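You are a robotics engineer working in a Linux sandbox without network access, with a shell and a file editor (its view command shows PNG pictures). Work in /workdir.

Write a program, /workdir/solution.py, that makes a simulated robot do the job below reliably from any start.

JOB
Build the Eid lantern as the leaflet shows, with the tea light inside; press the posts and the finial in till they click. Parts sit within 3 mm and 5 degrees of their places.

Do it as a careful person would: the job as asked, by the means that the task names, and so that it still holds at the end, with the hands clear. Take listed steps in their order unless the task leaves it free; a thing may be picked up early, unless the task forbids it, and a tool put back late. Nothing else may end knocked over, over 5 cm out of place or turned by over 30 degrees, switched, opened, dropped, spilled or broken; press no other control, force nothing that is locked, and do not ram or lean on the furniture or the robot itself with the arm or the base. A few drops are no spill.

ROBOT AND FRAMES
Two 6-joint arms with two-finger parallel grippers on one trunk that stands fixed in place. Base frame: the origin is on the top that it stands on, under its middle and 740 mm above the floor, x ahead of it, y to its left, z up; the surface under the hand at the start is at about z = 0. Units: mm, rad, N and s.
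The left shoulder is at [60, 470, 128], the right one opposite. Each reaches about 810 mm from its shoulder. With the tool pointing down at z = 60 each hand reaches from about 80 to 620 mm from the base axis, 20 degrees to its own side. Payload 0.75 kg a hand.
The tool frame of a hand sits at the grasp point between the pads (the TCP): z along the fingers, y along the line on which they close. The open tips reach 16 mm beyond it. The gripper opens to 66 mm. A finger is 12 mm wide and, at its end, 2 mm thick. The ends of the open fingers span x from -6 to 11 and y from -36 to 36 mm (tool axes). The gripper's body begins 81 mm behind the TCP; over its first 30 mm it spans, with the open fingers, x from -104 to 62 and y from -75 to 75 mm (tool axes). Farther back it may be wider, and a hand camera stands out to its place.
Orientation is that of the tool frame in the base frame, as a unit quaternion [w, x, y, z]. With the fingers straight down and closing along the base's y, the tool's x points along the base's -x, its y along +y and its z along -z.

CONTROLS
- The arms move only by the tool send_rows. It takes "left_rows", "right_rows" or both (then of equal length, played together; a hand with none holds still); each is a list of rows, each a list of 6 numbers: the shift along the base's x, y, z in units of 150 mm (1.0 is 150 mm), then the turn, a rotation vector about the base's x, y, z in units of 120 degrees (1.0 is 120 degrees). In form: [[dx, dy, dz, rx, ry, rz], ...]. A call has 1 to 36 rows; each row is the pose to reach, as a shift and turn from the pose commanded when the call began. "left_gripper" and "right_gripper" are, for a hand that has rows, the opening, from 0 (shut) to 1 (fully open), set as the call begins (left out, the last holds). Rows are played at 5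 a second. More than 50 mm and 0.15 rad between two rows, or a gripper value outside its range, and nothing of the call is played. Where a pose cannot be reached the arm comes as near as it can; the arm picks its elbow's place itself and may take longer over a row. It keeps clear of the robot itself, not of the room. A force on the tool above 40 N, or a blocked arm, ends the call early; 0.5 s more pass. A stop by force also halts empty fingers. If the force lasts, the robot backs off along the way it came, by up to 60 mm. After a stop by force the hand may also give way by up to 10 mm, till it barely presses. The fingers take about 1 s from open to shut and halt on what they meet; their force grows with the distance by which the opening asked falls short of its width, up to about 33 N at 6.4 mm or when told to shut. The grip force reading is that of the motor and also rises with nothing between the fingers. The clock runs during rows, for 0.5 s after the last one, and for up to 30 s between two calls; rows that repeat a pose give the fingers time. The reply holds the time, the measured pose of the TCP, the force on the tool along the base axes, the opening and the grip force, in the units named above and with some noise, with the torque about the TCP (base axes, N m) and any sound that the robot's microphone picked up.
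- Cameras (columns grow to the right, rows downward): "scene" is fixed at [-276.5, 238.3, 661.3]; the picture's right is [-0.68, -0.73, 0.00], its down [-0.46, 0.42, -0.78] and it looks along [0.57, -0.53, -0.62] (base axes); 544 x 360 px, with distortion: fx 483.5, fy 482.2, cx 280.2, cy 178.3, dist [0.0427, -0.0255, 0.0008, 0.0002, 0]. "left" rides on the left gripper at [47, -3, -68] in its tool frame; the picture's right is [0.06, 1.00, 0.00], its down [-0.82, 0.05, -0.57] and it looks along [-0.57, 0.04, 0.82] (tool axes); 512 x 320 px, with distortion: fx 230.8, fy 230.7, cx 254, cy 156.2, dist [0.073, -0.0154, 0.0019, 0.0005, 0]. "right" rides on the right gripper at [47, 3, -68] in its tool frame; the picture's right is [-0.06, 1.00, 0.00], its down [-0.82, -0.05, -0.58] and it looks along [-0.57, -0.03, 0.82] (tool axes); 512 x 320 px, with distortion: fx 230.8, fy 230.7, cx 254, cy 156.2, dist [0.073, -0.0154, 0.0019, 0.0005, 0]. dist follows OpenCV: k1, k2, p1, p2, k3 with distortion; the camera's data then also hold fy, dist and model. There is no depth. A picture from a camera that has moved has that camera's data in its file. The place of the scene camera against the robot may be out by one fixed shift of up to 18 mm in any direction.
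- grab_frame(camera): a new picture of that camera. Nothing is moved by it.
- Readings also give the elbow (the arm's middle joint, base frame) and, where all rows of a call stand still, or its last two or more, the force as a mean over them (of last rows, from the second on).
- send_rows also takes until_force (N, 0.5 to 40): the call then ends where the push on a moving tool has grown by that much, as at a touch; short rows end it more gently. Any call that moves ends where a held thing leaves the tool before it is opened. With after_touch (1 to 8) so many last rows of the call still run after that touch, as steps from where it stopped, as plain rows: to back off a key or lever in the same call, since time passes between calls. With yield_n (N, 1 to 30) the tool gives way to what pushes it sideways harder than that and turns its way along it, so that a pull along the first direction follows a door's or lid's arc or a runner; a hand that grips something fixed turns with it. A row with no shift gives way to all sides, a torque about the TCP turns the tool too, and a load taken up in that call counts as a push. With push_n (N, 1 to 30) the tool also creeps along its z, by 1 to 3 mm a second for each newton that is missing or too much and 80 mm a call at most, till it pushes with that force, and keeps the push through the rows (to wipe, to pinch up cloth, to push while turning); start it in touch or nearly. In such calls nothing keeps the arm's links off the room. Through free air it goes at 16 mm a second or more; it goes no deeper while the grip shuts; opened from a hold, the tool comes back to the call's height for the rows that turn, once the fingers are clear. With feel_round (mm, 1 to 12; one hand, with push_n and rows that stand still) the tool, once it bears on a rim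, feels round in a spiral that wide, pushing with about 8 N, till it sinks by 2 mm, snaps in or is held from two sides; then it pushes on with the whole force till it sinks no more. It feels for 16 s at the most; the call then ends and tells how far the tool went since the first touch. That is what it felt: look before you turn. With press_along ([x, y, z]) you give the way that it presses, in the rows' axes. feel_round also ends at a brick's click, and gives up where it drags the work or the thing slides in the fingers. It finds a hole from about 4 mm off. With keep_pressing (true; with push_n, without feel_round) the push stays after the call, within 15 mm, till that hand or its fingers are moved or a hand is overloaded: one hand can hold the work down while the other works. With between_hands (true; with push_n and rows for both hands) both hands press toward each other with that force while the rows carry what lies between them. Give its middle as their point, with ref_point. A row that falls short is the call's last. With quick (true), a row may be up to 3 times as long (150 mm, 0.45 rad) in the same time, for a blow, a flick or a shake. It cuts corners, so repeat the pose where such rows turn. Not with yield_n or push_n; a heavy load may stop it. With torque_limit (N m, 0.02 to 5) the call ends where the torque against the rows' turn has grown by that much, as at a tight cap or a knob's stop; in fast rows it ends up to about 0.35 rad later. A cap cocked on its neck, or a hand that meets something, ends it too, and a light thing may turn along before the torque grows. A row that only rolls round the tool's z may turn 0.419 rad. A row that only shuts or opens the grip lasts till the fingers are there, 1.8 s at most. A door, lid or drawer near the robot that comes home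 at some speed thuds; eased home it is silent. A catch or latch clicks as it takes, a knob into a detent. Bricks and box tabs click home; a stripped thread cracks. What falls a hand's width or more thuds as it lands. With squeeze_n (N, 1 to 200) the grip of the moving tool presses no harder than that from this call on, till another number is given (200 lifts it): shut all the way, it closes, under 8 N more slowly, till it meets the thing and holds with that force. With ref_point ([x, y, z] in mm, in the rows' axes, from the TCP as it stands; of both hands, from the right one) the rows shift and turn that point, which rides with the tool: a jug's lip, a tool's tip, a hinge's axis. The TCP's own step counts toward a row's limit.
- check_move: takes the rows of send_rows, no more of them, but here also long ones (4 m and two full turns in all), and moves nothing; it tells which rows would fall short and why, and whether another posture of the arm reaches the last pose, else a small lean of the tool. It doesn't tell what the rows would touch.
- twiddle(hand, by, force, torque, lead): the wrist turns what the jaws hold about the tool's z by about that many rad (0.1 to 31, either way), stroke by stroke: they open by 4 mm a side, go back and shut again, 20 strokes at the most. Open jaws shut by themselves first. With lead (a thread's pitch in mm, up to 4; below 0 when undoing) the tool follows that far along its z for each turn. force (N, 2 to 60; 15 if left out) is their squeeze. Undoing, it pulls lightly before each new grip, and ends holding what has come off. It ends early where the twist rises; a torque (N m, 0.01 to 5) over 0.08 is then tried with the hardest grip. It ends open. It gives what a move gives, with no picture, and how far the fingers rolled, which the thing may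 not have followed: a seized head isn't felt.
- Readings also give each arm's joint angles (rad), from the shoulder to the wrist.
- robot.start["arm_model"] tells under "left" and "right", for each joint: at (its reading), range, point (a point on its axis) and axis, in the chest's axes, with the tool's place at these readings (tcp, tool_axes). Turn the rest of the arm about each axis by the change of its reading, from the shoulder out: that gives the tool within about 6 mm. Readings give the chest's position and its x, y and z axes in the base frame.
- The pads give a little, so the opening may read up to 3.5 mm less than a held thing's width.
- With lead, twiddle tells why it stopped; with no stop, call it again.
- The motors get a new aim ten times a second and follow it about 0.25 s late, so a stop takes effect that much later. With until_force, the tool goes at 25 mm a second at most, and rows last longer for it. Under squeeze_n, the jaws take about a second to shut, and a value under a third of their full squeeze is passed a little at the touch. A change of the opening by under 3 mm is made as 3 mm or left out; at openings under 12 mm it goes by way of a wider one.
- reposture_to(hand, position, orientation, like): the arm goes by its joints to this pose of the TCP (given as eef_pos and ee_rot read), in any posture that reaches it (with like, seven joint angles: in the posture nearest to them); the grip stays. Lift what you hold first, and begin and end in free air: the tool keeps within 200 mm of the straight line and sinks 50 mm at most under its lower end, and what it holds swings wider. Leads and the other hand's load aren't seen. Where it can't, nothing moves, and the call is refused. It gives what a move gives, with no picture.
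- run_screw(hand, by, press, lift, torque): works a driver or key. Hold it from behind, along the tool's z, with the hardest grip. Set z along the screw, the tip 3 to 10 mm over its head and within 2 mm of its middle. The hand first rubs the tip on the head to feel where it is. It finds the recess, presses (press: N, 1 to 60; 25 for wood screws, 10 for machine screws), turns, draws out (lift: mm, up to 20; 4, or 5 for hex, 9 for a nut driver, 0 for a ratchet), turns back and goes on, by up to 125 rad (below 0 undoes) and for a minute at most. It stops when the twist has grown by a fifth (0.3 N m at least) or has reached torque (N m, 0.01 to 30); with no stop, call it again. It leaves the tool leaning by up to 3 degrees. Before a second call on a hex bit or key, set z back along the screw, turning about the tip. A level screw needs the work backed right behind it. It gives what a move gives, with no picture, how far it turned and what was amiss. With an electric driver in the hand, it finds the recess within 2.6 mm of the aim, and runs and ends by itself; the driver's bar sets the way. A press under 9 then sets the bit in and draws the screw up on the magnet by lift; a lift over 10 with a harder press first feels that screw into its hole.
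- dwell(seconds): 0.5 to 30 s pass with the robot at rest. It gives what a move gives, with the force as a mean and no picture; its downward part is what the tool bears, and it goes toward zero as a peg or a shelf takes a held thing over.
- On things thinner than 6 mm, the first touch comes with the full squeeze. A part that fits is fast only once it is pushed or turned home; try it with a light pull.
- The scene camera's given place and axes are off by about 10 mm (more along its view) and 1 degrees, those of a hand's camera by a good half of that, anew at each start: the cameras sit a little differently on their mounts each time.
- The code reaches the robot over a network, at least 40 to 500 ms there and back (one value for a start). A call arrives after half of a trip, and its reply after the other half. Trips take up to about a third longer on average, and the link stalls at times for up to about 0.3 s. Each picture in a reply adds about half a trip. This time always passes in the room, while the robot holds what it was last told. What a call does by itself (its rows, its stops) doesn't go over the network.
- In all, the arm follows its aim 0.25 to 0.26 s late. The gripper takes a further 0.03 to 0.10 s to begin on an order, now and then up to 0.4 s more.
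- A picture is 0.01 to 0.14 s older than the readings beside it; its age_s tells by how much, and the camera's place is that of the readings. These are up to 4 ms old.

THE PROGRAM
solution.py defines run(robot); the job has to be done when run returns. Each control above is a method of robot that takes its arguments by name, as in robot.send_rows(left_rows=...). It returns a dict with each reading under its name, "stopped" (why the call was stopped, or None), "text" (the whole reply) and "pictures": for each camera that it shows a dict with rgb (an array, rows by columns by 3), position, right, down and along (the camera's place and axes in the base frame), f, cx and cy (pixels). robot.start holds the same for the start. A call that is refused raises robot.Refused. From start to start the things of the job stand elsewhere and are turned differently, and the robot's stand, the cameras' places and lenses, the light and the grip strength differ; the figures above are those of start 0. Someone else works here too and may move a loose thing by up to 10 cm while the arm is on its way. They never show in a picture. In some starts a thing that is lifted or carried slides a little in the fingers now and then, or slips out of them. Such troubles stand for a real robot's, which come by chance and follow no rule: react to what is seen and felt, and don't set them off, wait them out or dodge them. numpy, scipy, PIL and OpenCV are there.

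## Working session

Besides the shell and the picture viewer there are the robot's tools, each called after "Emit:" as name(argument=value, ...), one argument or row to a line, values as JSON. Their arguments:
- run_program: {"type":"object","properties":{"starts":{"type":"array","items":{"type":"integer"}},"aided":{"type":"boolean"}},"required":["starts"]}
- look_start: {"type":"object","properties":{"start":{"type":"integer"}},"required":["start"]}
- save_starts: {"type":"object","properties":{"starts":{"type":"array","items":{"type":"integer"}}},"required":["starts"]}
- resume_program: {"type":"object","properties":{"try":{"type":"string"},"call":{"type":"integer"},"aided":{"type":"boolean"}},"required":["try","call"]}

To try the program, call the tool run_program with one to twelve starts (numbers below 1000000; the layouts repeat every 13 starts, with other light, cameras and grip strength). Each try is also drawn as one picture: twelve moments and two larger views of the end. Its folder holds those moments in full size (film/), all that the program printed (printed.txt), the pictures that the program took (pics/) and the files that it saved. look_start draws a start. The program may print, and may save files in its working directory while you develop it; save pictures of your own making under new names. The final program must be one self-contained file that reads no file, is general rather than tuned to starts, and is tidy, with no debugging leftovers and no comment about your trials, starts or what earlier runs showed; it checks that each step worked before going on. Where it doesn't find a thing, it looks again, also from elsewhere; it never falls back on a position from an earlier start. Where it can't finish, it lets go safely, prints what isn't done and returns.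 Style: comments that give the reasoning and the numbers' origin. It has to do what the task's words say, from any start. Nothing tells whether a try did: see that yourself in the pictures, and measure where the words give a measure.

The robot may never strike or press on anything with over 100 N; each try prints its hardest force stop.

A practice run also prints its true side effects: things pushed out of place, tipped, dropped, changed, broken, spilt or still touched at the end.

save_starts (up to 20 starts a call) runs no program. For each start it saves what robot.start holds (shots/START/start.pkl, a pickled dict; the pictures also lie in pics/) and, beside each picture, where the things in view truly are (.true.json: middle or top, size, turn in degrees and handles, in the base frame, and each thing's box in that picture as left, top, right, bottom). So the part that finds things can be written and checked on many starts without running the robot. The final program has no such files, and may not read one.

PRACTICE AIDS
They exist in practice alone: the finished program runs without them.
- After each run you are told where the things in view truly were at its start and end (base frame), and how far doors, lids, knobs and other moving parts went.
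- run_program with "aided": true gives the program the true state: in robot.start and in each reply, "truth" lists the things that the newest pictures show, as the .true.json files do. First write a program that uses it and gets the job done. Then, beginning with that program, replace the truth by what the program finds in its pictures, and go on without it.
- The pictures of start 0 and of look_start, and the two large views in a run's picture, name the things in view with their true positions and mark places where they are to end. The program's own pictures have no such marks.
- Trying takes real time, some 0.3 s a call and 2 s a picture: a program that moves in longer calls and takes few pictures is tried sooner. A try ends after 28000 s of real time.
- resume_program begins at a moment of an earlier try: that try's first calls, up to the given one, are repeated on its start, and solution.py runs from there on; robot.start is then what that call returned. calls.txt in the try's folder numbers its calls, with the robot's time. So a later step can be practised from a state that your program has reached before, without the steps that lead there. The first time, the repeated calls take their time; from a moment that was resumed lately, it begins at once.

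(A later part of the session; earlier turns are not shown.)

```bash
cd /workdir && cat src/b_vision.py src/c_shapes.py
```

```text
# ---------------------------------------------------------------- pictures and colours

# Colours as (log R/G, log B/G) in a picture balanced on the table top, with how far they stray
# between light and shade. Hue survives shading far better than brightness does.
TABLE_HUE = np.array([0.10, -0.215])
COLOURS = {
    "gold": ((0.25, -0.85), (0.13, 0.27)),
    "green": ((-0.52, -0.20), (0.20, 0.16)),
    "purple": ((0.42, 0.70), (0.20, 0.28)),
    "felt": ((-0.07, 0.13), (0.07, 0.11)),
    "wood": ((0.25, -0.33), (0.10, 0.15)),
    "white": ((0.01, -0.04), (0.045, 0.075)),
    "card": ((0.06, -0.13), (0.10, 0.14)),
    "black": ((0.01, -0.02), (0.15, 0.2)),
    "any": ((0.0, 0.0), (1e3, 1e3)),
}
COLOUR_NAMES = list(COLOURS)
ANY, BLACK, CARD = (COLOUR_NAMES.index(n) for n in ("any", "black", "card"))
HUE_MEAN = np.array([COLOURS[n][0] for n in COLOUR_NAMES])
HUE_SPREAD = np.array([COLOURS[n][1] for n in COLOUR_NAMES])


def hue(rgb):
    """Log colour ratios; the offset of 4 grey levels keeps the grain of dark pixels from ruling."""
    logs = np.log(rgb + 4.0)
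    return np.stack([logs[..., 0] - logs[..., 1], logs[..., 2] - logs[..., 1]], -1)


def likeness(rgb, colour):
    """0 to 1: how well pixels fit a colour (an index, or an array of them that broadcasts)."""
    like = np.exp(-0.5 * (((hue(rgb) - HUE_MEAN[colour]) / HUE_SPREAD[colour]) ** 2).sum(-1))
    dark, light = np.clip((95 - rgb.max(-1)) / 35, 0, 1), np.clip((rgb.max(-1) - 40) / 30, 0, 1)
    return like * np.where(colour == BLACK, dark, np.where(colour == CARD, light, 1))


def table_gains(pictures):
    """Channel gains that give the table top, the commonest bright warm hue, its standard colour."""
    pixels = np.vstack([cv2.blur(rgb, (5, 5))[:110:3, ::3].reshape(-1, 3) for rgb in pictures]).astype(float)
    hues = hue(pixels)
    near = (pixels[:, 1] > 80) & (np.abs(hues - TABLE_HUE) < (0.17, 0.15)).all(1)
    if near.sum() < 200:
        return np.ones(3)
    centre = np.median(hues[near], 0)
    for _ in range(6):
        inner = near & (np.abs(hues - centre) < 0.06).all(1)
        if inner.sum() > 50:
            centre = hues[inner].mean(0)
    red, blue = np.exp(TABLE_HUE - centre)
    return np.array([red, 1, blue]) * np.clip(150 / np.median(pixels[near, 1]), 0.7, 1.4)


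class Picture:
    """One picture with its lens. `read` is the camera's pose as the robot gives it."""

    def __init__(self, data, gains=1.0):
        self.rgb = (data["rgb"] * gains).astype(np.float32)
        self.size = np.array(self.rgb.shape[1::-1])
        self.focal = np.array([data["f"], data.get("fy", data["f"])])
        self.centre = np.array([data["cx"], data["cy"]])
        self.dist = np.array(data.get("dist", np.zeros(5)), float)
        axes = np.array([data["right"], data["down"], data["along"]]).T
        self.read = pose(Rotation.from_matrix(axes).as_matrix(), data["position"])
        self._maps = {}

    def project(self, points):
        """Camera-frame points to pixels. Far outside the view the lens polynomial is held still."""
        xy = points[..., :2] / np.maximum(points[..., 2:], 1.0)
        x, y = xy[..., 0], xy[..., 1]
        r2 = np.minimum(x * x + y * y, 2.5)
        k1, k2, p1, p2, k3 = self.dist
        radial = 1 + r2 * (k1 + r2 * (k2 + r2 * k3))
        xs, ys = np.clip(x, -2, 2), np.clip(y, -2, 2)
        bent = np.stack([x * radial + 2 * p1 * xs * ys + p2 * (r2 + 2 * xs * xs),
                         y * radial + p1 * (r2 + 2 * ys * ys) + 2 * p2 * xs * ys], -1)
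        return bent * self.focal + self.centre

    def rays(self, pixels):
        """Pixels to camera-frame directions with z = 1."""
        K = np.array([[self.focal[0], 0, self.centre[0]], [0, self.focal[1], self.centre[1]], [0, 0, 1]])
        xy = cv2.undistortPoints(np.array(pixels, float).reshape(-1, 1, 2), K, self.dist)[:, 0]
        return np.c_[xy, np.ones(len(xy))]

    def inside(self, pixels, margin=0):
        return ((pixels >= margin) & (pixels <= self.size - 1 - margin)).all(-1)

    def sample(self, pixels, image=None):
        image = self.rgb if image is None else image
        grid = pixels.reshape(pixels.shape[0], -1, 2).astype(np.float32)
        out = cv2.remap(image, grid, None, cv2.INTER_LINEAR, borderMode=cv2.BORDER_REPLICATE)
        return out.reshape(pixels.shape[:-1] + image.shape[2:])

    def map(self, colour):
        """The likeness of every pixel to a named colour."""
        if colour not in self._maps:
            smooth = cv2.GaussianBlur(self.rgb, (0, 0), 0.8)
            # Grey has the hue of white, but is darker than the table (150) even where white is shaded.
            bright = np.clip((smooth[..., 1] - 80) / 50, 0, 1) if colour == "white" else 1
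            self._maps[colour] = (bright * likeness(smooth, COLOUR_NAMES.index(colour))).astype(np.float32)
        return self._maps[colour]


# ---------------------------------------------------------------- shapes: edges to look for, solids that hide

class Shape:
    """A rigid thing. Each edge has two sides, each a face's (normal, way across the face, colour).

    `rest` is how it lies on a level top, and it looks the same when turned there by `repeats`.
    Its edges are looked at every `step` px, and it counts as seen where `least_share` of them are."""

    def __init__(self, least_share=0.5, step=3.0):
        self.least_share, self.step = least_share, step
        self.edges, self.solids, self.corners, self.patches = [], [], np.zeros((0, 3)), []
        self.rest, self.repeats = np.eye(4), 2 * np.pi
        self._table = self._cloud = None

    def solid(self, points):
        """A convex block that hides what lies behind it."""
        points = np.array(points, float)
        self.solids.append((np.unique(ConvexHull(points).equations.round(4), axis=0), points))
        self.corners = np.vstack([self.corners, points])
        return self

    def mesh(self, faces, creases=False):
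        """Edges from (corners, colour) faces, anticlockwise from outside. An edge between two faces of one
        colour counts only as an outline, unless it is sharp and `creases` says that shading shows it."""
        sides = {}
        for corners, colour in faces:
            corners = np.array(corners, float)
            normal = unit(np.cross(corners - corners[0], np.roll(corners, -1, 0) - corners[0]).sum(0))
            for a, b in zip(corners, np.roll(corners, -1, 0)):
                key = tuple(sorted([tuple(a.round(3)), tuple(b.round(3))]))
                way = unit(np.cross(normal, b - a))
                sides.setdefault(key, []).append((normal, way * ((corners - a) @ way).max(), colour))
        for (a, b), both in sides.items():
            if len(both) == 2 and a != b:
                shaded = creases and both[0][0] @ both[1][0] < 0.85
                self.edges.append((a, b, both[0], both[1], shaded or both[0][2] != both[1][2]))
        return self

    def stack(self, rings, colours, hides=True, creases=False):
        """A body through rings of corners, from the bottom up. `colours` names the bottom, each band
        and the top; a bottom or top named None is left open, so that its rim is not looked for."""
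        rings = [np.array(r, float) for r in rings]
        faces = [(rings[0][::-1], colours[0]), (rings[-1], colours[-1])]
        for low, high, colour in zip(rings, rings[1:], colours[1:]):
            n = len(low)
            faces += [([low[i], low[(i + 1) % n], high[(i + 1) % n], high[i]], colour) for i in range(n)]
            if hides and abs(high - low)[:, 2].max() > 0:
                self.solid(np.vstack([low, high]))
        return self.mesh([f for f in faces if f[1]], creases)

    def line(self, a, b, normal, way, colour, other="any"):
        """A border on a flat face: `colour` lies on the side that `way` points to."""
        normal, way = np.array(normal, float), 10 * unit(np.array(way, float))
        self.edges.append((a, b, (normal, way, colour), (normal, -way, other), True))
        return self

    def patch(self, colour, points, weight=1.0):
        """Level points that show this colour from above as it rests; with a weight below 0, that do not."""
        self.patches.append((colour, np.array(points, float), weight))
        return self

    def lying(self, repeats, rest=None):
        self.repeats, self.rest = repeats, self.rest if rest is None else rest
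        return self

    def table(self):
        if self._table is None:
            t = {"a": [e[0] for e in self.edges], "b": [e[1] for e in self.edges],
                 "normal": [(e[2][0], e[3][0]) for e in self.edges],
                 "way": [(e[2][1], e[3][1]) for e in self.edges],
                 "colour": [[COLOUR_NAMES.index(side[2]) for side in e[2:4]] for e in self.edges],
                 "crease": [e[4] for e in self.edges]}
            self._table = {k: np.array(v) for k, v in t.items()}
        return self._table

    def cloud(self):
        """Points some 7 mm apart on all edges and level tops, which stand for the shape as an obstacle."""
        if self._cloud is None:
            points = [border(e[:2], 7) for e in self.edges]
            for planes, corners in self.solids:
                (x0, y0, _), (x1, y1, z) = corners.min(0), corners.max(0)
                top = np.array([(x, y, z) for x in np.arange(x0, x1, 7) for y in np.arange(y0, y1, 7)])
                points.append(top[(top @ planes[:, :3].T + planes[:, 3]).max(1) < 0.1])
            points = np.vstack(points)
            self._cloud = points[np.unique(np.round(points / 4), axis=0, return_index=True)[1]]
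        return self._cloud

    def distance(self, points):
        """How near points (own frame) come to the solids; too little near corners, never too much."""
        return min((points @ planes[:, :3].T + planes[:, 3]).max(1).min(initial=99) for planes, _ in self.solids)

    def hides(self, eye, points, margin):
        """Which points (own frame) lie behind this shape, grown by `margin` mm, as seen from `eye`."""
        hidden = np.zeros(len(points), bool)
        ray = points - eye
        for planes, _ in self.solids:
            height = planes[:, :3] @ eye + planes[:, 3] - margin
            rate = ray @ planes[:, :3].T
            t = -height / np.where(np.abs(rate) < 1e-9, 1e-9, rate)
            enter = np.where(rate < 0, t, 0).max(1)
            hidden |= enter < np.where(rate >= 0, t, 1).min(1).clip(max=1)
        return hidden


def square(half, z, half_y=None, at=(0, 0)):
    half_y = half if half_y is None else half_y
    return [(at[0] + sx * half, at[1] + sy * half_y, z) for sx, sy in ((-1, -1), (1, -1), (1, 1), (-1, 1))]


def circle(radius, z, n=24):
    angles = np.arange(n) * 2 * np.pi / n
    radius *= 1 + (1 - np.cos(np.pi / n)) / 2  # corners outside by as much as the flats are inside
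    return np.c_[radius * np.cos(angles), radius * np.sin(angles), np.full(n, float(z))]


def border(corners, step=9.0):
    """Points along the sides of a polygon."""
    corners = np.array(corners, float)
    return np.vstack([np.linspace(a, b, int(np.linalg.norm(b - a) / step) + 1, endpoint=False)
                      for a, b in zip(corners, np.roll(corners, -1, 0))])


class Marks:
    """Points on the edges of one shape that show in one picture."""

    def __init__(self, picture, shape, T, others):
        t = shape.table()
        eye = inv(T)[:3, 3]
        sight = unit(eye - (t["a"] + t["b"]) / 2)
        facing = np.einsum("ejk,ek->ej", t["normal"], sight)
        shows = facing > 0
        both = shows.all(1)
        edge = np.flatnonzero(shows.any(1) & (~both | t["crease"]))
        ends = picture.project(apply(T, np.stack([t["a"][edge], t["b"][edge]])))
        count = np.clip(np.linalg.norm(ends[1] - ends[0], axis=1) / shape.step + 0.5, 1, 70).astype(int)
        # Only a card's corners tell where it is within its own plane, so each of them counts six times.
        corner = (t["colour"][edge] == CARD).all(1)
        along = [[0.5] * 6 if c else (np.arange(n) + 0.5) / n for n, c in zip(count, corner)]
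        edge, along = np.repeat(edge, [len(a) for a in along]), np.concatenate(along or [[]])[:, None]
        side = np.where(both, 0, shows[:, 1])[edge]
        points = t["a"][edge] * (1 - along) + t["b"][edge] * along
        seen = apply(T, points)
        pixel = picture.project(seen)
        tangent = unit(picture.project(apply(T, points + 0.1 * unit(t["b"] - t["a"])[edge])) - pixel)
        normal = tangent[:, ::-1] * (1, -1)
        widths = [((picture.project(apply(T, points + 0.01 * t["way"][edge, k])) - pixel) * normal).sum(1) * 100
                  for k in (side, 1 - side)]
        normal *= np.where(widths[0] > 0, -1, 1)[:, None]
        keep = (seen[:, 2] > 15) & picture.inside(pixel, 3) & ~shape.hides(eye, points, -0.25)
        # An edge is left out within 3 px of a nearer thing, whose own outline would be taken for it.
        for other, U in others:
            if keep.any():
                to_other = inv(U)
                depth = max(np.linalg.norm(apply(U, other.corners), axis=1).min(), 40)
                nearer = seen[keep] - 4 * unit(seen[keep])
                keep[keep] = ~other.hides(to_other[:3, 3], apply(to_other, nearer), 3 * depth / picture.focal[0])
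        inner, outer = t["colour"][edge, side], np.where(both[edge], t["colour"][edge, 1], ANY)
        # A side's colour is taken 2 px from the edge, but in the middle of a card's narrow rim (in half
        # pixels). The face of a card that is seen edge-on has no colour of its own to go by.
        depth = [np.where(c == CARD, np.abs(w).round().clip(2, 4), 4) for c, w in zip((inner, outer), widths)]
        if (t["colour"] == CARD).any():
            inner, outer = (np.where((c != CARD) & (np.abs(w) < 9), ANY, c) for c, w in zip((inner, outer), widths))
            keep &= (inner != ANY) | (outer != ANY)
        self.picture, self.points, self.pixel = picture, points[keep], pixel[keep]
        self.normal, self.inner, self.outer = normal[keep], inner[keep], outer[keep]
        self.depth = [d[keep, None].astype(int) for d in depth]

    def search(self, reach):
        """Along each mark's normal, rate every half pixel as a step from its inner to its outer colour."""
        self.steps = np.arange(-reach - 2, reach + 2.01, 0.5)
        if not len(self.points):
            self.rating = self.peak = np.zeros((0, len(self.steps) - 8))
            self.steps = self.steps[4:-4]
            return self
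        line = self.pixel[:, None] + self.steps[None, :, None] * self.normal[:, None]
        aside = (self.normal[:, ::-1] * (1, -1))[:, None]
        profile = sum(self.picture.sample(line + k * aside) for k in (-1, 0, 1)) / 3
        slope = np.linalg.norm(profile[:, 3:] + profile[:, 2:-1] - profile[:, 1:-2] - profile[:, :-3], axis=2)
        slope = (slope[:, 1:] + slope[:, :-1]) / 4
        before, here, after = slope[:, 1:-3], slope[:, 2:-2], slope[:, 3:-1]
        rows, at = np.arange(len(profile))[:, None], np.arange(4, profile.shape[1] - 4)
        near, far = profile[rows, at - self.depth[0]], profile[rows, at + self.depth[1]]
        inner, outer = self.inner[:, None], self.outer[:, None]
        fits = np.sqrt(likeness(near, inner) * likeness(far, outer))
        ends = np.where(inner == ANY, likeness(near, outer), likeness(far, inner))
        ends = np.where(inner == outer, 1, 1 - np.where(inner == CARD, 0.6, 0.8) * ends)
        self.steps = self.steps[4:-4]
        # 8 grey levels per pixel is well above the grain and below the faintest real edge.
        self.rating = here ** 2 / (here ** 2 + 8.0 ** 2) * fits * ends * self.picture.inside(line[:, 4:-4], 2)
        self.rating *= (here >= before) & (here > after)
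        self.peak = self.steps + 0.25 * (after - before) / np.maximum(2 * here - before - after, 1e-6)
        return self

    def offsets(self, T):
        return ((self.picture.project(apply(T, self.points)) - self.pixel) * self.normal).sum(1)

    def choose(self, T, width):
        """For each mark the best rated step near where pose T puts it: how far off it is, and its weight."""
        if not len(self.points):
            return np.zeros(0), np.zeros(0)
        miss = self.peak - self.offsets(T)[:, None]
        weight = self.rating / (1 + (miss / width) ** 2) ** 2
        best = np.arange(len(miss)), weight.argmax(1)
        return miss[best], weight[best]


class Fit:
    """Moves parameters till the edges of shapes lie on the edges in pictures.

    `scene(x)` lists (picture, shape, pose in the camera's frame, whether to fit it); things in one
    picture hide each other. `cov` says how far the parameters may lie from 0. Each item's edges are
    sought as far off as that allows, `reach` px at the most, and then ever nearer. After the fit,
    `count[i]` is the number of item i's marks, `found[i]` the share of them with a matching edge, and
    `quality[i]` a finer measure, from 0 to 1, of how strong those edges are and how well they are met.
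    """

    PIXEL_SIGMA = 0.6  # generous, since the errors of neighbouring marks are not independent

    def __init__(self, scene, cov, start=None, reach=20.0):
        self.x = np.zeros(len(cov)) if start is None else np.array(start, float)
        self.items, stiff = scene(self.x), np.linalg.inv(cov)
        deltas = np.minimum(np.diag(cov) ** 0.5 * 0.01, 1e-3)
        for last_round in range(9, -1, -1):
            self.marks = {i: Marks(pic, shape, T, [(o[1], o[2]) for j, o in enumerate(self.items)
                                                   if j != i and o[0] is pic and o[1].solids])
                          for i, (pic, shape, T, wanted) in enumerate(self.items) if wanted}
            slopes = self._slopes(scene, deltas)
            doubts = {i: np.sqrt(((s @ cov) * s).sum(1).max(initial=0)) for i, s in slopes.items()}
            reaches = {i: np.ceil(np.clip(3 * doubt, 2, reach)) for i, doubt in doubts.items()}
            for i, m in self.marks.items():
                m.search(reaches[i])
            slopes = np.vstack(list(slopes.values()))
            sigma = np.concatenate([np.full(len(m.points), max(self.PIXEL_SIGMA, 0.15 * reaches[i]))
                                    for i, m in self.marks.items()])
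            for narrowing in (0.8, 0.6, 0.45, 0.35):
                chosen = [m.choose(self.items[i][2], max(narrowing * reaches[i], 0.8)) for i, m in self.marks.items()]
                miss, weight = (np.concatenate(c) for c in zip(*chosen))
                weighted = slopes.T * weight / sigma ** 2
                self.cov = np.linalg.inv(weighted @ slopes + stiff)
                self.x = self.x + self.cov @ (weighted @ miss - stiff @ self.x)
                self.items = scene(self.x)
            if max(reaches.values()) <= 2 or not last_round:
                break
            reach = max(np.floor(0.55 * max(reaches.values())), 2)
        self.surprise = np.sqrt(self.x @ stiff @ self.x)
        self.count = {i: len(m.points) for i, m in self.marks.items()}
        self.found = {i: (m.choose(self.items[i][2], 1.5)[1] > 0.15).sum() / max(self.count[i], 1)
                      for i, m in self.marks.items()}
        self.quality = {i: m.choose(self.items[i][2], 0.7)[1].sum() / max(self.count[i], 1)
                        for i, m in self.marks.items()}

    def _slopes(self, scene, deltas):
        """For each item, how far its marks move across their edges for a unit of each parameter."""
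        now = {i: m.offsets(self.items[i][2]) for i, m in self.marks.items()}
        slopes = {i: np.zeros((len(offsets), len(deltas))) for i, offsets in now.items()}
        for k, delta in enumerate(np.diag(deltas)):
            items = scene(self.x + delta)
            for i, m in self.marks.items():
                if np.abs(items[i][2] - self.items[i][2]).max() > 1e-11:
                    slopes[i][:, k] = (m.offsets(items[i][2]) - now[i]) / deltas[k]
        return slopes


# ---------------------------------------------------------------- the things (mm, measured in close-up pictures)

def finger_shape(side):
    """One finger in the tool frame, with its tip's inner face on y = 0: a wedge and its wide root."""
    def points(*p):
        return np.array(p, float) * (1, side, 1)
    near, far, outer = points((9.1, -0.2, 12.9), (-0.8, -0.2, 12.9), (9.1, 1.6, 12.9))
    outer_back, far_back = points((18.6, 22.6, -35), (-18.3, 4.7, -35))
    shape = Shape().line(outer, outer_back, (1, 0, -0.3), -side * Y, "black")
    shape.line(far, far_back, (0, -side, -0.3), X, "black").line(near, far, (0, -side, -0.3), -Z, "black")
    shape.solid(points((9, 0, 12.8), (-0.7, 0, 12.8), (9, 1.5, 12.8), (-0.7, 1.5, 12.8),
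                       (19.5, 5.3, -40), (19.5, 24.6, -40), (-30, 8.3, -68), (-30, 34, -68)))
    return shape.solid(points(*[(x, y, z) for x, z in ((19.5, -40), (25, -44), (27, -54), (22, -66), (0, -66))
                                for y in (6, 27)]))


FINGERS = [(side, finger_shape(side)) for side in (1, -1)]
FINGERTIP = np.array([4.2, 0, 12.9])
# The gripper's body as the task gives it, a wider part behind it up to the wrist, and the camera.
HAND = (Shape().solid(square(83, -81, 75, (-21, 0)) + square(83, -111, 75, (-21, 0)))
        .solid(square(90, -111, 80, (-20, 0)) + square(60, -230, 60))
        .solid(square(25, -52, 25, (50, 0)) + square(25, -111, 25, (50, 0))))


def fingers_in(picture, camera_in_tool, opening, wanted=False):
    return [(picture, shape, inv(camera_in_tool) @ shift(y=side * opening / 2), wanted) for side, shape in FINGERS]


def find_mount(pictures, nominal):
    """The camera's true place on the hand, from the outline of the fully open fingers."""
    def scene(x):
        return [item for p in pictures for item in fingers_in(p, nominal @ nudge(x), 66.0, True)]
    cov = np.diag(np.square([4, 4, 9] + [0.5 * DEG] * 3))
    fits = [Fit(scene, cov, [0, 0, ahead, 0, 0, 0], 30) for ahead in (0, -14, 14)]
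    best = max(fits, key=lambda f: min(f.found.values()))
    return nominal @ nudge(best.x), min(best.found.values())


BASE_TOP, BOARD_TOP = 18.0, 8.0
SOCKETS = [shift(42 * sx, 42 * sy, BASE_TOP) for sx, sy in ((1, 1), (1, -1), (-1, 1), (-1, -1))]
POST_LENGTH, PEG_LENGTH = 100.0, 12.0
POST_TOP = BASE_TOP + POST_LENGTH
PANEL_WIDTH, PANEL_HEIGHT, PANEL_THICKNESS = 75.0, 97.0, 2.0
TEA_LIGHT_HEIGHT, RING_HEIGHT = 16.0, 4.0
COLLAR_TOP, EAVE_DEPTH, FINIAL_PEG = 62.0, 7.0, 9.8
RACK_POSTS = [shift(x, y, 21) for y in (-40, -95) for x in (28, -28)]
RACK_PANELS = [shift(0, y, 8) for y in (12, 46, 80, 114)]


def base_shape():
    shape = Shape().stack([square(57, 0), square(57, BASE_TOP)], [None, "green", "green"])
    for socket in SOCKETS:
        mouth = apply(socket, square(7.1, 0))
        for a, b in zip(mouth, np.roll(mouth, -1, 0)):
            shape.line(a, b, Z, np.cross(unit(b - a), Z), "green")
    top = BASE_TOP + RING_HEIGHT
    ring = [circle(23.1, BASE_TOP), circle(23.1, top), circle(19.8, top), circle(19.8, BASE_TOP)]
    shape.stack(ring, [None, "gold", "gold", "gold", None], hides=False)
    shape.patch("green", np.vstack([border(square(52, BASE_TOP)), circle(31, BASE_TOP)]))
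    shape.patch("green", border(square(66, BASE_TOP / 2)), -1)
    return shape.patch("gold", circle(21.5, top), 0.7).patch("gold", circle(8, top), -0.5).lying(90 * DEG)


def post_shape():
    """16 mm square with a groove 3 wide and 4 deep in each face; the origin is at its shoulder."""
    face = np.array([(7.9, -7.9, 0), (7.9, -1.5, 0), (4, -1.5, 0), (4, 1.5, 0), (7.9, 1.5, 0)])
    outline = np.vstack([apply(turn(Z * k * np.pi / 2), face) for k in range(4)])
    shape = Shape().stack([outline, outline + POST_LENGTH * Z], ["gold"] * 3, hides=False)
    for half, at in [(4, (0, 0))] + [(3.2, (4.7 * sx, 4.7 * sy)) for sx in (1, -1) for sy in (1, -1)]:
        shape.solid(square(half, 0, at=at) + square(half, POST_LENGTH, at=at))
    return shape.solid(square(6.5, -PEG_LENGTH) + square(6.5, 0))


def rack_shape():
    """A felt board with two wooden blocks, one for the posts and one for the panels."""
    shape = Shape().stack([square(62.5, z, 135) for z in (0, 7.7)], [None, "wood", "felt"])
    blocks = [(44.8, (0, -67.5)), (63.9, (0, 63))]
    for half, at in blocks:
        shape.stack([square(45.9, z, half, at) for z in (7.7, 21)], ["wood"] * 3)
    shape.patch("felt", np.vstack([border(square(55, 7.7, 129)), border(square(40, 7.7, 8, (0, -122)))]))
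    shape.patch("felt", border(square(71, 4, 143)), -1)
    shape.patch("felt", np.vstack([border(square(36, 21, half - 9, at)) for half, at in blocks]), -1)
    return shape.patch("gold", np.vstack([apply(at, square(4, 50)) for at in RACK_POSTS]), 0.3)


def board_shape():
    """The felt board on which the small parts came, with a wooden holder."""
    shape = Shape(0.4).stack([square(75, z, 115) for z in (0, BOARD_TOP)], [None, "wood", "felt"])
    shape.stack([square(17.5, z, at=(40, -85)) for z in (BOARD_TOP, 20)], ["wood"] * 3)
    shape.patch("felt", border(square(69, BOARD_TOP, 109))).patch("felt", border(square(83, 4, 123)), -1)
    return shape.patch("felt", border(square(10, 20, at=(40, -85))), -0.3)


def panel_shape(colour):
    """Printed on both faces (x across, z up from its foot), with white cut edges."""
    low, high = (square(PANEL_WIDTH / 2, z, PANEL_THICKNESS / 2) for z in (0, PANEL_HEIGHT))
    walls = [([low[i], low[(i + 1) % 4], high[(i + 1) % 4], high[i]], ("card" if i % 2 else colour))
             for i in range(4)]
    return Shape(0.3, 7.0).mesh(walls + [(low[::-1], "card"), (high, "card")], True).solid(low + high)


def tea_light_shape():
    top = TEA_LIGHT_HEIGHT
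    shape = Shape().stack([circle(19, 0), circle(19, top)], ["white"] * 3, creases=True)
    flame = [circle(r, z, 12) for r, z in ((2.5, top), (4.4, 22), (4.2, 27), (0.7, 35.7))]
    shape.stack(flame, [None, "gold", "gold", "gold", None])
    shape.patch("white", np.vstack([circle(11, top), circle(15, top)])).patch("white", circle(29, top / 2), -1)
    return shape.patch("gold", circle(1.5, 25, 4), 0.3).lying(0)


def roof_shape():
    """A green pyramid with a gold collar round the finial's hole. Its gold eave fits over the posts
    like a lid, with 1.5 mm of play."""
    shape = Shape().stack([square(57, 0), square(57, 11), square(53.1, 11), square(15.5, 42.5)],
                          [None, "gold", "gold", "green", None], creases=True)
    collar = [circle(14.1, 42.5), circle(14.1, COLLAR_TOP), circle(4.2, COLLAR_TOP), circle(4.2, 52)]
    shape.stack(collar, ["green", "gold", "gold", "any", None], hides=False, creases=True)
    shape.solid(np.vstack(collar[:2]))
    shape.patch("gold", circle(9, COLLAR_TOP)).patch("gold", border(square(55, 11)), 0.5)
    return shape.patch("green", border(square(46, 17))).patch("green", border(square(64, 11)), -1).lying(90 * DEG)


def finial_shape():
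    """A round-tipped peg under a barrel, and on it a crescent in the x-z plane; the origin is at its shoulder."""
    profile = ((1.5, -9.8), (3.2, -8.4), (4, -6), (4, 0), (9, 0), (9, 13.5), (3, 16.5))
    shape = Shape().stack([circle(r, z, 20) for r, z in profile], ["gold"] * 7 + [None])
    outer = [(11.7 * np.sin(a), 28 - 11.7 * np.cos(a)) for a in np.linspace(-126, 126, 17) * DEG]
    inner = [(9 * np.sin(a), 32.8 - 9 * np.cos(a)) for a in np.linspace(-103, 103, 17) * DEG]
    # Each ring is one cut across the crescent, from horn to horn.
    cuts = [[(xo, -1.5, zo), (xo, 1.5, zo), (xi, 1.5, zi), (xi, -1.5, zi)] for (xo, zo), (xi, zi) in zip(outer, inner)]
    shape.stack(cuts, ["gold"] * 18)
    # It lies with its crescent level, toward +x and 2 degrees down.
    shape.patch("gold", [(x, y, 13) for x in (2, 7, 12) for y in (-5, 0, 5)] + [(19, y, 10) for y in (-4, 0, 4)])
    shape.patch("gold", [(x, y, 10) for x in (-5, 24, 29) for y in ((0,) if x < 0 else (-9.5, 9.5))], 0.3)
    shape.patch("gold", border(square(32, 8, 18, (12, 0))), -1.5)
    return shape.lying(2 * np.pi, pose(np.array([Y, Z, X]).T, (0, 0, 9.4)) @ turn(X * 2 * DEG))


BASE, POST, RACK, TEA_LIGHT = base_shape(), post_shape(), rack_shape(), tea_light_shape()
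BOARD, ROOF, FINIAL = board_shape(), roof_shape(), finial_shape()
PANELS = {colour: panel_shape(colour) for colour in ("purple", "green")}
```

```bash
cd /workdir && cat devhooks.py x_all.py x_fg.py ev.sh; ls runs | tail -20
```

```text
# ======== development only
import pickle, os, time, traceback, copy
np.set_printoptions(precision=2, suppress=True, linewidth=200)
class Rec:
    def __init__(s, robot): s.r=robot; s.start=robot.start; s.Refused=robot.Refused; s.n=0; s.last=None; s.truth=robot.start.get('truth'); s.t=0; s.npic=0
    def watch(s):
        seen=s.__dict__.setdefault('seen',{})
        for t in s.truth:
            if any(k in t['name'] for k in ('base','rack','roof','tea','finial','board')):
                c=np.array(t['centre']); old=seen.get(t['name']); J=DEV['job']
                held=J is not None and J.held is not None and J.held.name.split()[0] in t['name']
                if old is not None and not held and not old[1] and np.linalg.norm(c-old[0])>8: log('!! MOVED',t['name'],old[0],'->',c,'yaw',t['yaw'],'tilt',t['tilt'])
                seen[t['name']]=(c,held)
    def __getattr__(s,name):
        if name.startswith('__'): raise AttributeError(name)
        def call(**kw):
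            s.n+=1; r=getattr(s.r,name)(**kw)
            if r.get('truth'):
                s.truth=r['truth']; s.watch()
            if name=='grab_frame': s.npic+=1
            s.t=r.get('t',s.t); s.last=r
            return r
        return call
LOG=open('log.txt','w'); DEV={'verbose':True,'draw':True,'job':None,'point':None}
def log(*a): print(*a,file=LOG,flush=True)
def hook(cls,name):
    def deco(f):
        old=getattr(cls,name)
        setattr(cls,name,lambda s,*a,**k:f(old,s,*a,**k))
    return deco
def rel(J):
    """held thing against the base, else the tool in the world"""
    if J is None: return ''
    if J.held is not None and J.base.pose is not None:
        T=inv(J.base.pose)@J.world.where(J.held); v=six(turn(Z*-(yaw_of(T)-wrap(yaw_of(T),np.pi/2)))@T)
        return 'held %s %s'%(T[:3,3],v[3:]/DEG)
    return 'tool %s'%J.arm.tool()[:3,3].round(1)
@hook(Arm,'send')
def _(old,s,aims,opening=None,**k):
    import sys
    try: ok=old(s,aims,opening,**k)
    except Lost:
        log('%3d %6.1f !! LOST'%(s.robot.n,s.robot.t),DEV['job'].held and DEV['job'].held.name,rel(DEV['job']),'o%.1f'%s.opening,s.stopped,s.robot.last['text'].partition('heard')[2][:40]); raise
    r=s.robot.last
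    extra=[l for l in r['text'].split('\n') if not l.startswith(('t:','left_','right_','chest','right joints'))]
    f=sys._getframe(2); who=f.f_code.co_name
    if who=='follow': who=f.f_back.f_code.co_name
    if s.side=='right': log('%3d %6.1f %-8s'%(s.robot.n,s.robot.t,who),rel(DEV['job']),'F',s.force.round(1),'o%.1f'%s.opening,s.stopped or '',' '.join(extra)[:200])
    return ok
def overlay(fit,pic,scale=2):
    im=(255*np.clip(pic.rgb/255,0,1)**0.75).astype(np.uint8)[:,:,::-1]
    im=cv2.resize(im,None,fx=scale,fy=scale,interpolation=cv2.INTER_CUBIC)
    for i,m in fit.marks.items():
        if not len(m.points): continue
        T=fit.items[i][2]; g,w=m.choose(T,1.5); uv=pic.project(apply(T,m.points))
        for p,ww in zip(uv,w):
            cv2.circle(im,tuple(int(v) for v in ((p+0.5)*scale-0.5)*16),12,(0,255,0) if ww>0.15 else (0,0,255),-1,cv2.LINE_AA,4)
    return im
def state(J):
    W=J.world; idx=lambda o: None if o is None else 'arm' if o is J.arm else W.things.index(o)
    return copy.deepcopy(dict(arm={k:v for k,v in J.arm.__dict__.items() if k!='robot'},cov=W.cov,last_q=W.last_q,leaflet=J.leaflet,held=idx(J.held),
        things=[(t.name,t.pose,idx(t.on)) for t in W.things],extra={k:v for k,v in J.__dict__.items() if k in ('purple_way',)},seats=[(idx(t),idx(s.on),s.pose,s.turns,s.rim) for t,s in J.seats.items()]))
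def restore(J,st):
    st=copy.deepcopy(st); W=J.world; J.arm.__dict__.update(st['arm']); W.cov,W.last_q,J.leaflet=np.pad(st['cov'],(0,len(W.cov)-len(st['cov']))),st['last_q'],st['leaflet']
    ref=lambda i: None if i is None else J.arm if i=='arm' else W.things[i]
    for t,(name,T,on) in zip(W.things,st['things']):
        t.name,t.pose,t.on=name,T,ref(on)
        if 'panel' in name: t.shape=PANELS[name.split()[0]]
    J.held=ref(st['held']); J.__dict__.update(st['extra']); J.seats={ref(t):Seat(ref(o),*r) for t,o,*r in st.get('seats',[])}; J.arm.__dict__.setdefault('holding',0)
def checkpoint(J,tag):
    n=J.robot.n; pickle.dump(state(J),open('cp_%s.pkl'%tag,'wb')); log('== checkpoint',tag,'call',n,'t',J.robot.t)
@hook(World,'fit')
def _(old,s,pic,wanted,*a,**k):
    fit=old(s,pic,wanted,*a,**k); DEV['fit']=fit
    return fit
@hook(Bench,'study')
def _(old,s,pic,*needed):
    n=s.robot.n; before=rel(s); held=None if s.held is None else s.held.pose.copy()
    fresh=s.robot.last is not None and 'pictures' in s.robot.last and not hasattr(pic,'n'); pic.n=n
    if DEV['draw'] and fresh and s.finial.pose is not None:
        p=copy.copy(pic); p._maps={}; p.rgb=pic.rgb.astype(np.float16)
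        pickle.dump((state(s),p.__dict__,[s.world.things.index(t) for t in needed]),open('look_%03d.pkl'%n,'wb'))
    missing=old(s,pic,*needed); fit=DEV['fit']
    if s.finial.pose is not None:
        log('%3d   look'%n,' '.join('%s %.2f/%d'%(t.name[:6],fit.shares[t],fit.counts[t]) for t in fit.shares if fit.counts[t]),'s%.1f'%fit.surprise,
            'MISSING %s'%[t.name for t in missing] if missing else '','' if held is None else 'grip %s'%(gap(held,s.held.pose)*[1,1,1,57.3,57.3,57.3]),'->',rel(s))
        if DEV['draw']: cv2.imwrite('fit_%03d.jpg'%n,overlay(fit,pic))
    return missing
@hook(Handling,'follow_slide')
def _(old,s,pic):
    a=s.held.pose; old(s,pic)
    if s.held.pose is not a: log('%3d   !! SLIDE'%s.robot.n,s.held.name,gap(a,s.held.pose)*[1,1,1,57.3,57.3,57.3])
@hook(Bench,'search')
def _(old,s,thing,*a,**k):
    log('%3d   !! SEARCH'%s.robot.n,thing.name); r=old(s,thing,*a,**k); log('   found',thing.name,six(s.world.where(thing))*[1,1,1,57.3,57.3,57.3]); return r
@hook(Handling,'sits')
def _(old,s,part,seat,*a,**k):
    ok=old(s,part,seat,*a,**k); log('  seated' if ok else '  !! NOT seated',part.name,six(inv(seat.pose)@part.pose)*[1,1,1,57.3,57.3,57.3]); return ok
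def begin(robot,resume=None):
    J=Job(Rec(robot)); DEV['job']=J
    if resume:
        st=pickle.load(open(resume,'rb')); restore(J,st[0] if isinstance(st,tuple) else st)
    return J
def run(robot):
    J=begin(robot)
    try:
        J.survey(); J.plan(); checkpoint(J,'survey')
        for n,(step,part) in enumerate(J.steps()):
            J.do(step,part); checkpoint(J,'%02d'%n)
    except Exception as e:
        log(traceback.format_exc()); print('FAILED',repr(e))
def run(robot):
    J=begin(robot); DEV['draw']=False
    J.survey(); J.plan(); F=J.finial; arm=J.arm
    def G(along,past):
        def poses(T):
            x, y, z = apply(T, (0, 0, along)); A = flat(x, y, np.arctan2(T[1, 2], T[0, 2]), z)
            return [A @ turn(X * roll * DEG) @ pinch((0, 0, 0), np.pi, 32) @ shift(z=past) for roll in (0,14,-14)]
        return Grip(18,27,poses)
    out=[]
    for n,(along,past) in enumerate([(12,5),(9,5),(15,5),(12,2),(9,2)]*3):
        try:
            J.do(J.free,F)
            tag='%d/%d'%(along,past); stage='lift'
            J.pick(F,G(along,past)); T=arm.tool(); J.see(F); J.see(F)
            at=apply(inv(F.pose),FINGERTIP); zt=inv(F.pose)[:3,2]; ax=F.pose[:3,2]; o=F.pose[:3,3]
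            s=(FINGERTIP[0]-o[0])/ax[0]; tag+=' (%.1f/%.1f roll %.0f)'%(s,FINGERTIP[2]-(o[2]+s*ax[2]),np.degrees(np.arcsin(abs(F.pose[1,1]))))
            stage='swing'
            for _ in range(2):
                arm.straight(raised(T,12),30); arm.straight(T,30)
            stage='down'
            J.set_down(FINIAL_GRIP); out.append(tag+' ok')
        except Lost:
            out.append(tag+' LOST '+stage); J.held=None; J.search(F)
        except Trouble as e:
            out.append(repr(e)); break
    print('; '.join(out))
#!/bin/bash
# events and attempts per step of a run
for d in runs/$1_start*; do
 echo -n "${d#runs/}: "; awk '/== checkpoint/{if($3!="survey"&&$3>="02")printf "%d",n; n=0} /look/&&prev~/inch|push/{n++} !/!!/{prev=$0}' $d/log.txt; echo " $(cat $d/printed.txt | head -3 | cut -c1-200)"
 grep -h "!!\|MISSING\|pop\|thud" $d/log.txt | sed -e 's/  */ /g' -e 's/look .*MISSING/MISSING/' -e 's/grip.*//' | cut -c1-${2:-120} | sed 's/^/      /'
done
027_start7
028_start7
029_start11
029_start15
029_start16
029_start17
029_start7
029_start8
030_start11
030_start13
030_start14
030_start17
030_start18
030_start19
030_start20
030_start8
031_start13
032_start13
032_start17
032_start19
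```

```bash
cd /workdir && for s in 19 13 17; do echo "=== $s"; cat runs/032_start$s/printed.txt | head -5 | cut -c1-600; ls runs/032_start$s | head -20; tail -42 runs/032_start$s/log.txt | cut -c1-170; done
```

```text
=== 19
12/5 (10.4/6.4 roll 7) ok; 9/5 (7.3/6.3 roll 11) ok; Trouble('there is no free spot for the finial')
calls.txt
film
film.png
log.txt
pics
printed.txt
solution.py
 60   93.2 rise     tool [ 362.6 -382.5   71. ] F [-0.7 -0.5 -1.7] o27.3  
 61   94.5 travel   tool [ 361.3 -381.6   85.5] F [ 2.3  0.8 -0.5] o27.3  
 62   look finial 0.82/49 s2.0   -> tool [ 361.9 -382.4   85. ]
 63   96.0 straight tool [ 360.3 -382.5   45.2] F [-0.1  0.4  0.1] o27.3  
 64   look finial 0.70/137 s3.6   -> tool [ 361.2 -383.6   45. ]
 65   97.2 straight tool [ 360.1 -382.    31.4] F [ 0.  -0.1  0.4] o27.3  
 66   98.2 inch     tool [ 359.8 -382.6   28. ] F [-0.3  0.6  1.2] o27.3  
 67   99.2 inch     tool [ 360.1 -382.7   25. ] F [-0.1 -0.8  3.9] o27.3  
 68  101.0 grip     tool [ 359.5 -383.5   24.9] F [-0.2 -0.9  4.9] o16.4  
 69  103.1 straight held [-186.87  -27.36   45.94] [ 85.66 -32.68 -23.12] F [ 0.7  0.8 -2.6] o16.4  
 70   !! SLIDE finial [ 1.47 -0.09 -1.85  2.62  1.26 -2.33]
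 70   look finial 0.85/123 s1.4  grip [ 0.12  0.01 -0.14  0.61  0.13 -0.23] -> held [-188.23  -29.42   46.54] [ 83.02 -34.66 -19.68]
 71   look finial 0.84/129 s0.8  grip [ 0.02 -0.   -0.04  0.29 -0.01 -0.13] -> held [-188.22  -29.57   46.65] [ 82.88 -34.93 -19.46]
 72  105.5 straight held [-189.16  -28.41   56.42] [ 82.77 -34.96 -20.03] F [ 0.   0.6 -1.3] o16.4  
 73  106.5 straight held [-188.54  -29.07   46.29] [ 82.73 -35.14 -19.29] F [-0.1  0.5  1.3] o16.4  
 74  107.5 straight held [-188.5   -27.04   56.54] [ 83.2  -34.73 -19.6 ] F [ 0.5 -1.  -1.8] o16.4  
 75  108.5 straight held [-188.    -27.73   46.18] [ 82.61 -34.99 -19.31] F [-0.4  0.1  0.4] o16.4  
 76  109.8 travel   held [-183.39  -29.67   39.63] [ 88.62 -28.34 -27.96] F [-2.1 -0.4  0.3] o16.4  
 77   look finial 0.77/129 s0.9  grip [-0.17  0.01  0.19  0.1  -0.2  -0.05] -> held [-183.31  -29.45   39.39] [ 88.75 -28.44 -27.9 ]
 78  111.6 straight held [-182.67  -30.4    24.26] [ 89.07 -28.4  -27.65] F [0.3 0.4 0.4] o16.4  
 79  112.6 inch     held [-183.27  -31.21   21.93] [ 88.81 -28.67 -27.61] F [0.2 0.  0.7] o16.4  
 80  113.6 inch     held [-183.71  -31.76   19.11] [ 88.68 -28.75 -27.49] F [-0.8  1.   0.5] o16.4  
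 81  114.6 inch     held [-183.7   -31.76   18.61] [ 88.67 -28.83 -27.63] F [-0.4 -3.   8.2] o16.4  
 82  115.8 relax    held [-183.58  -31.75   18.81] [ 88.67 -28.94 -27.57] F [ 0.  -0.3  2.2] o16.4  
 83  117.2 grip     held [-185.1   -31.02   19.85] [ 89.07 -28.7  -27.66] F [-0.3 -0.9  3.5] o26.9  
 84  119.1 rise     tool [ 360.8 -381.1   70.6] F [ 0.5 -0.2 -1.6] o27.3  
 85  120.3 travel   tool [ 366.3 -386.9   85.3] F [ 2.5  0.1 -0.2] o27.3  
 86   look finial 0.76/66 s2.9   -> tool [ 367.3 -387.1   85.2]
 87  122.4 straight tool [ 362.  -390.8   43.1] F [ 0.5 -0.5  1.7] o27.3  
 88   look finial 0.85/120 s2.2   -> tool [ 362.1 -390.8   43.1]
 89  123.6 straight tool [ 362.  -390.2   32.4] F [ 1.  -0.3  1.4] o27.3  
 90  124.7 inch     tool [ 362.8 -388.7   28. ] F [-0.5 -0.4  0.8] o27.3  
 91  125.7 inch     tool [ 363.1 -388.6   25.6] F [0.  0.7 0.7] o27.3  
 92  127.6 grip     tool [ 363.  -388.3   25. ] F [ 0.8 -0.9  3. ] o16.0  
 93  129.6 straight held [-187.45  -27.25   48.38] [ 76.55 -48.85  -3.47] F [ 1.   0.7 -2.3] o16.0  
 94   !! SLIDE finial [ 0.23 -0.22 -0.85  2.14  0.91  0.43]
 94   look finial 0.86/112 s1.2  grip [ 0.34  0.03 -0.43  0.5   0.41 -0.2 ] -> held [-188.23  -28.44   48.85] [ 73.79 -50.46  -3.02]
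 95   look finial 0.87/111 s0.7  grip [ 0.06 -0.   -0.08  0.21  0.08 -0.09] -> held [-188.26  -28.62   48.97] [ 73.6  -50.59  -2.86]
 96  131.7 straight held [-187.98  -27.53   60.52] [ 73.62 -50.77  -3.02] F [-0.3 -0.8 -1.5] o16.0  
 97  132.8 straight held [-187.17  -28.23   49.05] [ 73.61 -50.44  -2.95] F [-0.3 -0.1  0.1] o16.0  
 98  133.8 straight held [-187.61  -28.13   59.32] [ 74.26 -50.84  -2.97] F [ 0.4  0.4 -1.6] o16.0  
 99  134.8 straight held [-187.1   -29.2    48.09] [ 73.66 -50.82  -2.84] F [ 0.3  0.4 -0.2] o16.0  
=== 13
12/5 (10.2/6.7 roll 7) ok; 9/5 (7.9/6.0 roll 7) ok; 15/5 (9.0/1.8 roll 7) ok; 12/2 (11.0/3.4 roll 7) ok; 9/2 (7.8/3.4 roll 8) ok; 12/5 (7.4/2.8 roll 22) ok; 9/5 (6.6/6.8 roll 10) ok; 15/5 (10.8/2.4 roll 7) ok; 12/2 (11.8/3.6 roll 26) ok; 9/2 (7.9/4.2 roll 5) ok; 12/5 LOST lift; Trouble('there is no free spot for the finial')
calls.txt
film
film.png
log.txt
pics
printed.txt
solution.py
415  616.2 straight held [-137.04  -25.25   40.87] [ 89.75  -2.34 -10.52] F [0.1 0.1 1.2] o16.5  
416  623.9 travel   held [-138.94  -23.85   42.25] [91.71 -4.38 -4.33] F [ 0.5 -0.9  0.3] o16.5  
417   look finial 0.87/124 s0.7  grip [ 0.16  0.01  0.01 -0.08  0.05  0.07] -> held [-139.05  -24.27   42.01] [91.77 -4.39 -4.43]
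418  625.9 straight held [-138.59  -23.56   25.55] [91.94 -4.58 -4.57] F [1.  0.2 0.4] o16.5  
419  627.0 inch     held [-138.    -23.94   22.52] [91.96 -4.6  -4.58] F [0.  0.3 1. ] o16.5  
420  628.0 inch     held [-138.73  -23.71   19.31] [92.03 -4.71 -4.72] F [0.5 0.1 0.5] o16.5  
421  629.1 inch     held [-138.26  -24.05   18.65] [92.26 -4.61 -4.63] F [-1.7  0.   7.3] o16.5  
422  630.1 inch     held [-137.96  -24.68   18.2 ] [92.65 -4.56 -4.38] F [-3.1 -1.8 11.9] o16.5  
423  631.4 relax    held [-137.76  -24.97   18.5 ] [92.76 -4.41 -4.17] F [1.2 0.6 0.2] o16.5  
424  632.9 grip     held [-138.39  -24.33   18.39] [92.55 -4.75 -4.42] F [ 0.1  0.2 -0.6] o27.3  
425  634.8 rise     tool [ 322.  -269.6   72.6] F [ 0.2  0.7 -2.1] o27.3  
426  635.9 travel   tool [ 318.3 -269.3   85.5] F [ 0.5  2.1 -0.5] o27.3  
427   look finial 0.85/71 s3.5   -> tool [ 316.3 -267.8   86.4]
428  637.5 straight tool [ 318.5 -269.7   49.2] F [0.7 0.9 1.8] o27.3  
429   look finial 0.83/127 s3.1   -> tool [ 318.4 -269.6   49.6]
430  638.9 straight tool [ 318.7 -270.2   35.9] F [0.5 0.9 0.2] o27.3  
431  639.9 inch     tool [ 319.3 -269.7   32. ] F [0.7 0.8 0.4] o27.3  
432  641.0 inch     tool [ 320.2 -270.2   28.6] F [-0.5  0.2  2.1] o27.3  
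433  642.1 inch     tool [ 319.2 -271.5   27. ] F [0.1 0.3 1.2] o27.3  
434  644.0 grip     tool [ 319.2 -271.4   27. ] F [0.6 0.5 2.8] o16.2  
435  645.5 !! LOST finial held [-140.76  -24.53   40.44] [90.16 -1.61 -9.71] o0.0 stopped in row 6 (right hand): the held thing left the tool; the commanded pose is now t
435   !! SEARCH finial
436  648.4 rise     tool [ 320.5 -267.8  205.8] F [ 0.1 -0.4 -1.5] o0.0  
437  652.1 travel   tool [ 330.2 -297.8  285.8] F [-0.7  0.2 -2.4] o66.0  
   found finial [ 340.31 -280.11   11.13   49.96  -89.75  -78.22]
439  657.2 travel   tool [ 333.5 -273.9   84.9] F [-0.8  0.7  0.4] o27.0  
440   look finial 0.96/49 s3.5   -> tool [ 333.6 -276.5   83.8]
441  659.4 straight tool [ 330.2 -271.    47.5] F [-0.5  0.1  0.7] o27.0  
442   look finial 0.83/138 s5.2   -> tool [ 329.9 -271.8   47.1]
443  660.8 straight tool [ 327.9 -271.2   36.1] F [-0.2  0.6  0.9] o27.0  
444  661.9 inch     tool [ 328.2 -274.4   32.6] F [-0.4  1.   0.9] o27.0  
445  662.9 inch     tool [ 327.5 -276.3   29.5] F [0.2 0.3 0.7] o27.0  
446  664.0 inch     tool [ 326.9 -275.7   25.9] F [ 0.6 -0.5  1.1] o27.0  
447  665.1 inch     tool [ 326.9 -275.6   25.5] F [ 0.2 -1.5  3.4] o27.0  
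448  666.9 grip     tool [ 327.3 -275.5   25.5] F [ 0.  -0.9  3.7] o16.5  
449  669.0 straight held [-138.34  -31.13   52.04] [ 89.41 -25.98  18.71] F [-0.4  0.5 -1.7] o16.5  
450   look finial 0.86/129 s3.0  grip [ 1.54 -0.04 -2.23 -0.14  2.77 -0.16] -> held [-138.03  -28.78   52.87] [ 86.85 -24.97  19.3 ]
451   look finial 0.85/128 s0.7  grip [ 0.17  0.02 -0.18 -0.02  0.16 -0.01] -> held [-137.73  -28.58   53.24] [ 86.73 -24.86  19.3 ]
452  672.0 straight held [-135.93  -28.54   67.82] [ 86.79 -24.33  18.8 ] F [-0.6  0.2 -2.3] o16.5  
453  673.0 straight held [-134.77  -28.74   55.78] [ 86.97 -24.07  18.92] F [0.3 1.  1.9] o16.5  
454  674.2 straight held [-134.57  -28.56   68.12] [ 86.8  -24.5   19.04] F [-0.2 -0.1 -2.7] o16.5  
455  675.2 straight held [-136.07  -29.44   55.3 ] [ 86.94 -24.52  19.15] F [0.1 0.3 0.6] o16.5  
=== 17
12/5 (7.5/2.5 roll 26) ok; Trouble('the finial could not be gripped')
calls.txt
film
film.png
log.txt
pics
printed.txt
solution.py
 62  116.7 straight held [-279.26  -44.32   25.42] [ 90.64 -21.74 -21.24] F [-0.5  0.   1. ] o16.4  stops so far: 1, the hardest at 40 N
 63  118.1 inch     held [-278.06  -44.23   23.68] [ 90.52 -22.14 -21.47] F [-0.1 -0.9  1.1] o16.4  stops so far: 1, the hardest at 40 N
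 64  119.3 inch     held [-277.88  -44.     20.39] [ 90.53 -22.14 -21.45] F [1.6 0.1 1.8] o16.4  stops so far: 1, the hardest at 40 N
 65  120.6 inch     held [-278.05  -42.89   18.3 ] [ 90.54 -22.14 -21.43] F [ 2.1 -1.1  3. ] o16.4  stops so far: 1, the hardest at 40 N
 66  122.0 inch     held [-277.96  -42.78   17.81] [ 90.54 -22.14 -21.43] F [1.8 0.2 9.1] o16.4  stops so far: 1, the hardest at 40 N
 67  123.5 relax    held [-278.07  -42.14   18.66] [ 90.78 -22.19 -21.51] F [-1.  -0.4  0.5] o16.4  stops so far: 1, the hardest at 40 N
 68  125.1 grip     held [-280.74  -40.74   20.77] [ 91.29 -21.72 -21.97] F [-1.5 -1.1  4.3] o26.7  stops so far: 1, the hardest at 40 N
 69  127.2 rise     tool [ 314.5 -478.4   75.4] F [ 0.6 -1.1 -1.6] o27.4  stops so far: 1, the hardest at 40 N
 70  129.6 travel   tool [ 314.3 -480.7   86.4] F [ 2.5 -0.3 -0.3] o27.4  stops so far: 1, the hardest at 40 N
 71   look finial 0.17/88 s3.4 MISSING ['finial', 'finial']  -> tool [ 313.7 -481.    86.4]
 71   look finial 0.17/88 s3.3 MISSING ['finial', 'finial']  -> tool [ 313.7 -481.    86.4]
 71   !! SEARCH finial
 72  133.2 rise     tool [ 314.  -481.9  201.6] F [ 0.1  0.3 -1.8] o27.4  stops so far: 1, the hardest at 40 N
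 73  138.8 travel   tool [ 301.5 -539.3  271.3] F [-0.5 -0.6 -2.6] o66.0  stops so far: 1, the hardest at 40 N
   found finial [ 300.27 -485.84   14.9    64.04   67.56   17.43]
 75  146.1 travel   tool [ 309.3 -490.5   83. ] F [ 0.9 -1.1  1.4] o27.0  stops so far: 1, the hardest at 40 N
 76   look finial 0.74/50 s2.0   -> tool [ 309.5 -491.3   82.3]
 77  148.8 straight tool [ 305.5 -490.8   42.1] F [1.  0.3 1.2] o27.0  stops so far: 1, the hardest at 40 N
 78   look finial 0.32/148 s3.2 MISSING ['finial', 'finial']  -> tool [ 305.2 -491.3   41.9]
 78   look finial 0.38/144 s3.8 MISSING ['finial', 'finial']  -> tool [ 305.2 -491.3   41.9]
 78   !! SEARCH finial
 79  152.8 rise     tool [ 307.5 -491.9  200.5] F [ 0.8 -0.5 -0.8] o27.0  stops so far: 1, the hardest at 40 N
 80  158.4 travel   tool [ 300.  -540.1  270.1] F [-0.6 -0.3 -2. ] o66.0  stops so far: 1, the hardest at 40 N
   found finial [ 297.87 -485.07   13.16   64.24   67.75   18.07]
 82  166.1 travel   tool [ 306.9 -490.2   81.5] F [ 0.   0.2 -0.5] o27.0  stops so far: 1, the hardest at 40 N
 83   look finial 0.71/48 s0.9   -> tool [ 306.4 -490.1   81.4]
 84  168.2 straight tool [ 307.3 -488.8   41.1] F [ 1.1 -0.4  1.7] o27.0  stops so far: 1, the hardest at 40 N
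 85   look finial 0.32/150 s2.9 MISSING ['finial', 'finial']  -> tool [ 307.3 -489.6   41.1]
 85   look finial 0.32/145 s3.7 MISSING ['finial', 'finial']  -> tool [ 307.3 -489.6   41.1]
 85   !! SEARCH finial
 86  172.1 rise     tool [ 310.2 -488.1  201. ] F [-0.7 -0.4 -1.1] o27.0  stops so far: 1, the hardest at 40 N
 87  177.7 travel   tool [ 300.1 -539.   271. ] F [ 0.2 -0.2 -0.7] o66.0  stops so far: 1, the hardest at 40 N
   found finial [ 298.25 -485.8    14.09   65.15   64.14   20.06]
 89  185.0 travel   tool [ 306.2 -490.9   82.7] F [ 0.9 -0.2  1.2] o27.0  stops so far: 1, the hardest at 40 N
 90   look finial 0.85/46 s0.8   -> tool [ 306.2 -491.5   82.8]
 91  187.8 straight tool [ 305.8 -490.5   41.1] F [1.6 0.  1.6] o27.0  stops so far: 1, the hardest at 40 N
 92   look finial 0.33/143 s3.7 MISSING ['finial', 'finial']  -> tool [ 305.4 -490.8   41.3]
 92   look finial 0.33/126 s4.4 MISSING ['finial', 'finial']  -> tool [ 305.4 -490.8   41.3]
 92   !! SEARCH finial
 93  191.6 rise     tool [ 304.9 -491.4  199.3] F [-1.4 -0.4 -1.5] o27.0  stops so far: 1, the hardest at 40 N
 94  197.2 travel   tool [ 299.9 -540.3  270.4] F [-0.6  0.  -1.3] o66.0  stops so far: 1, the hardest at 40 N
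   found finial [ 298.15 -485.36   13.59   63.28   66.06   18.41]
```

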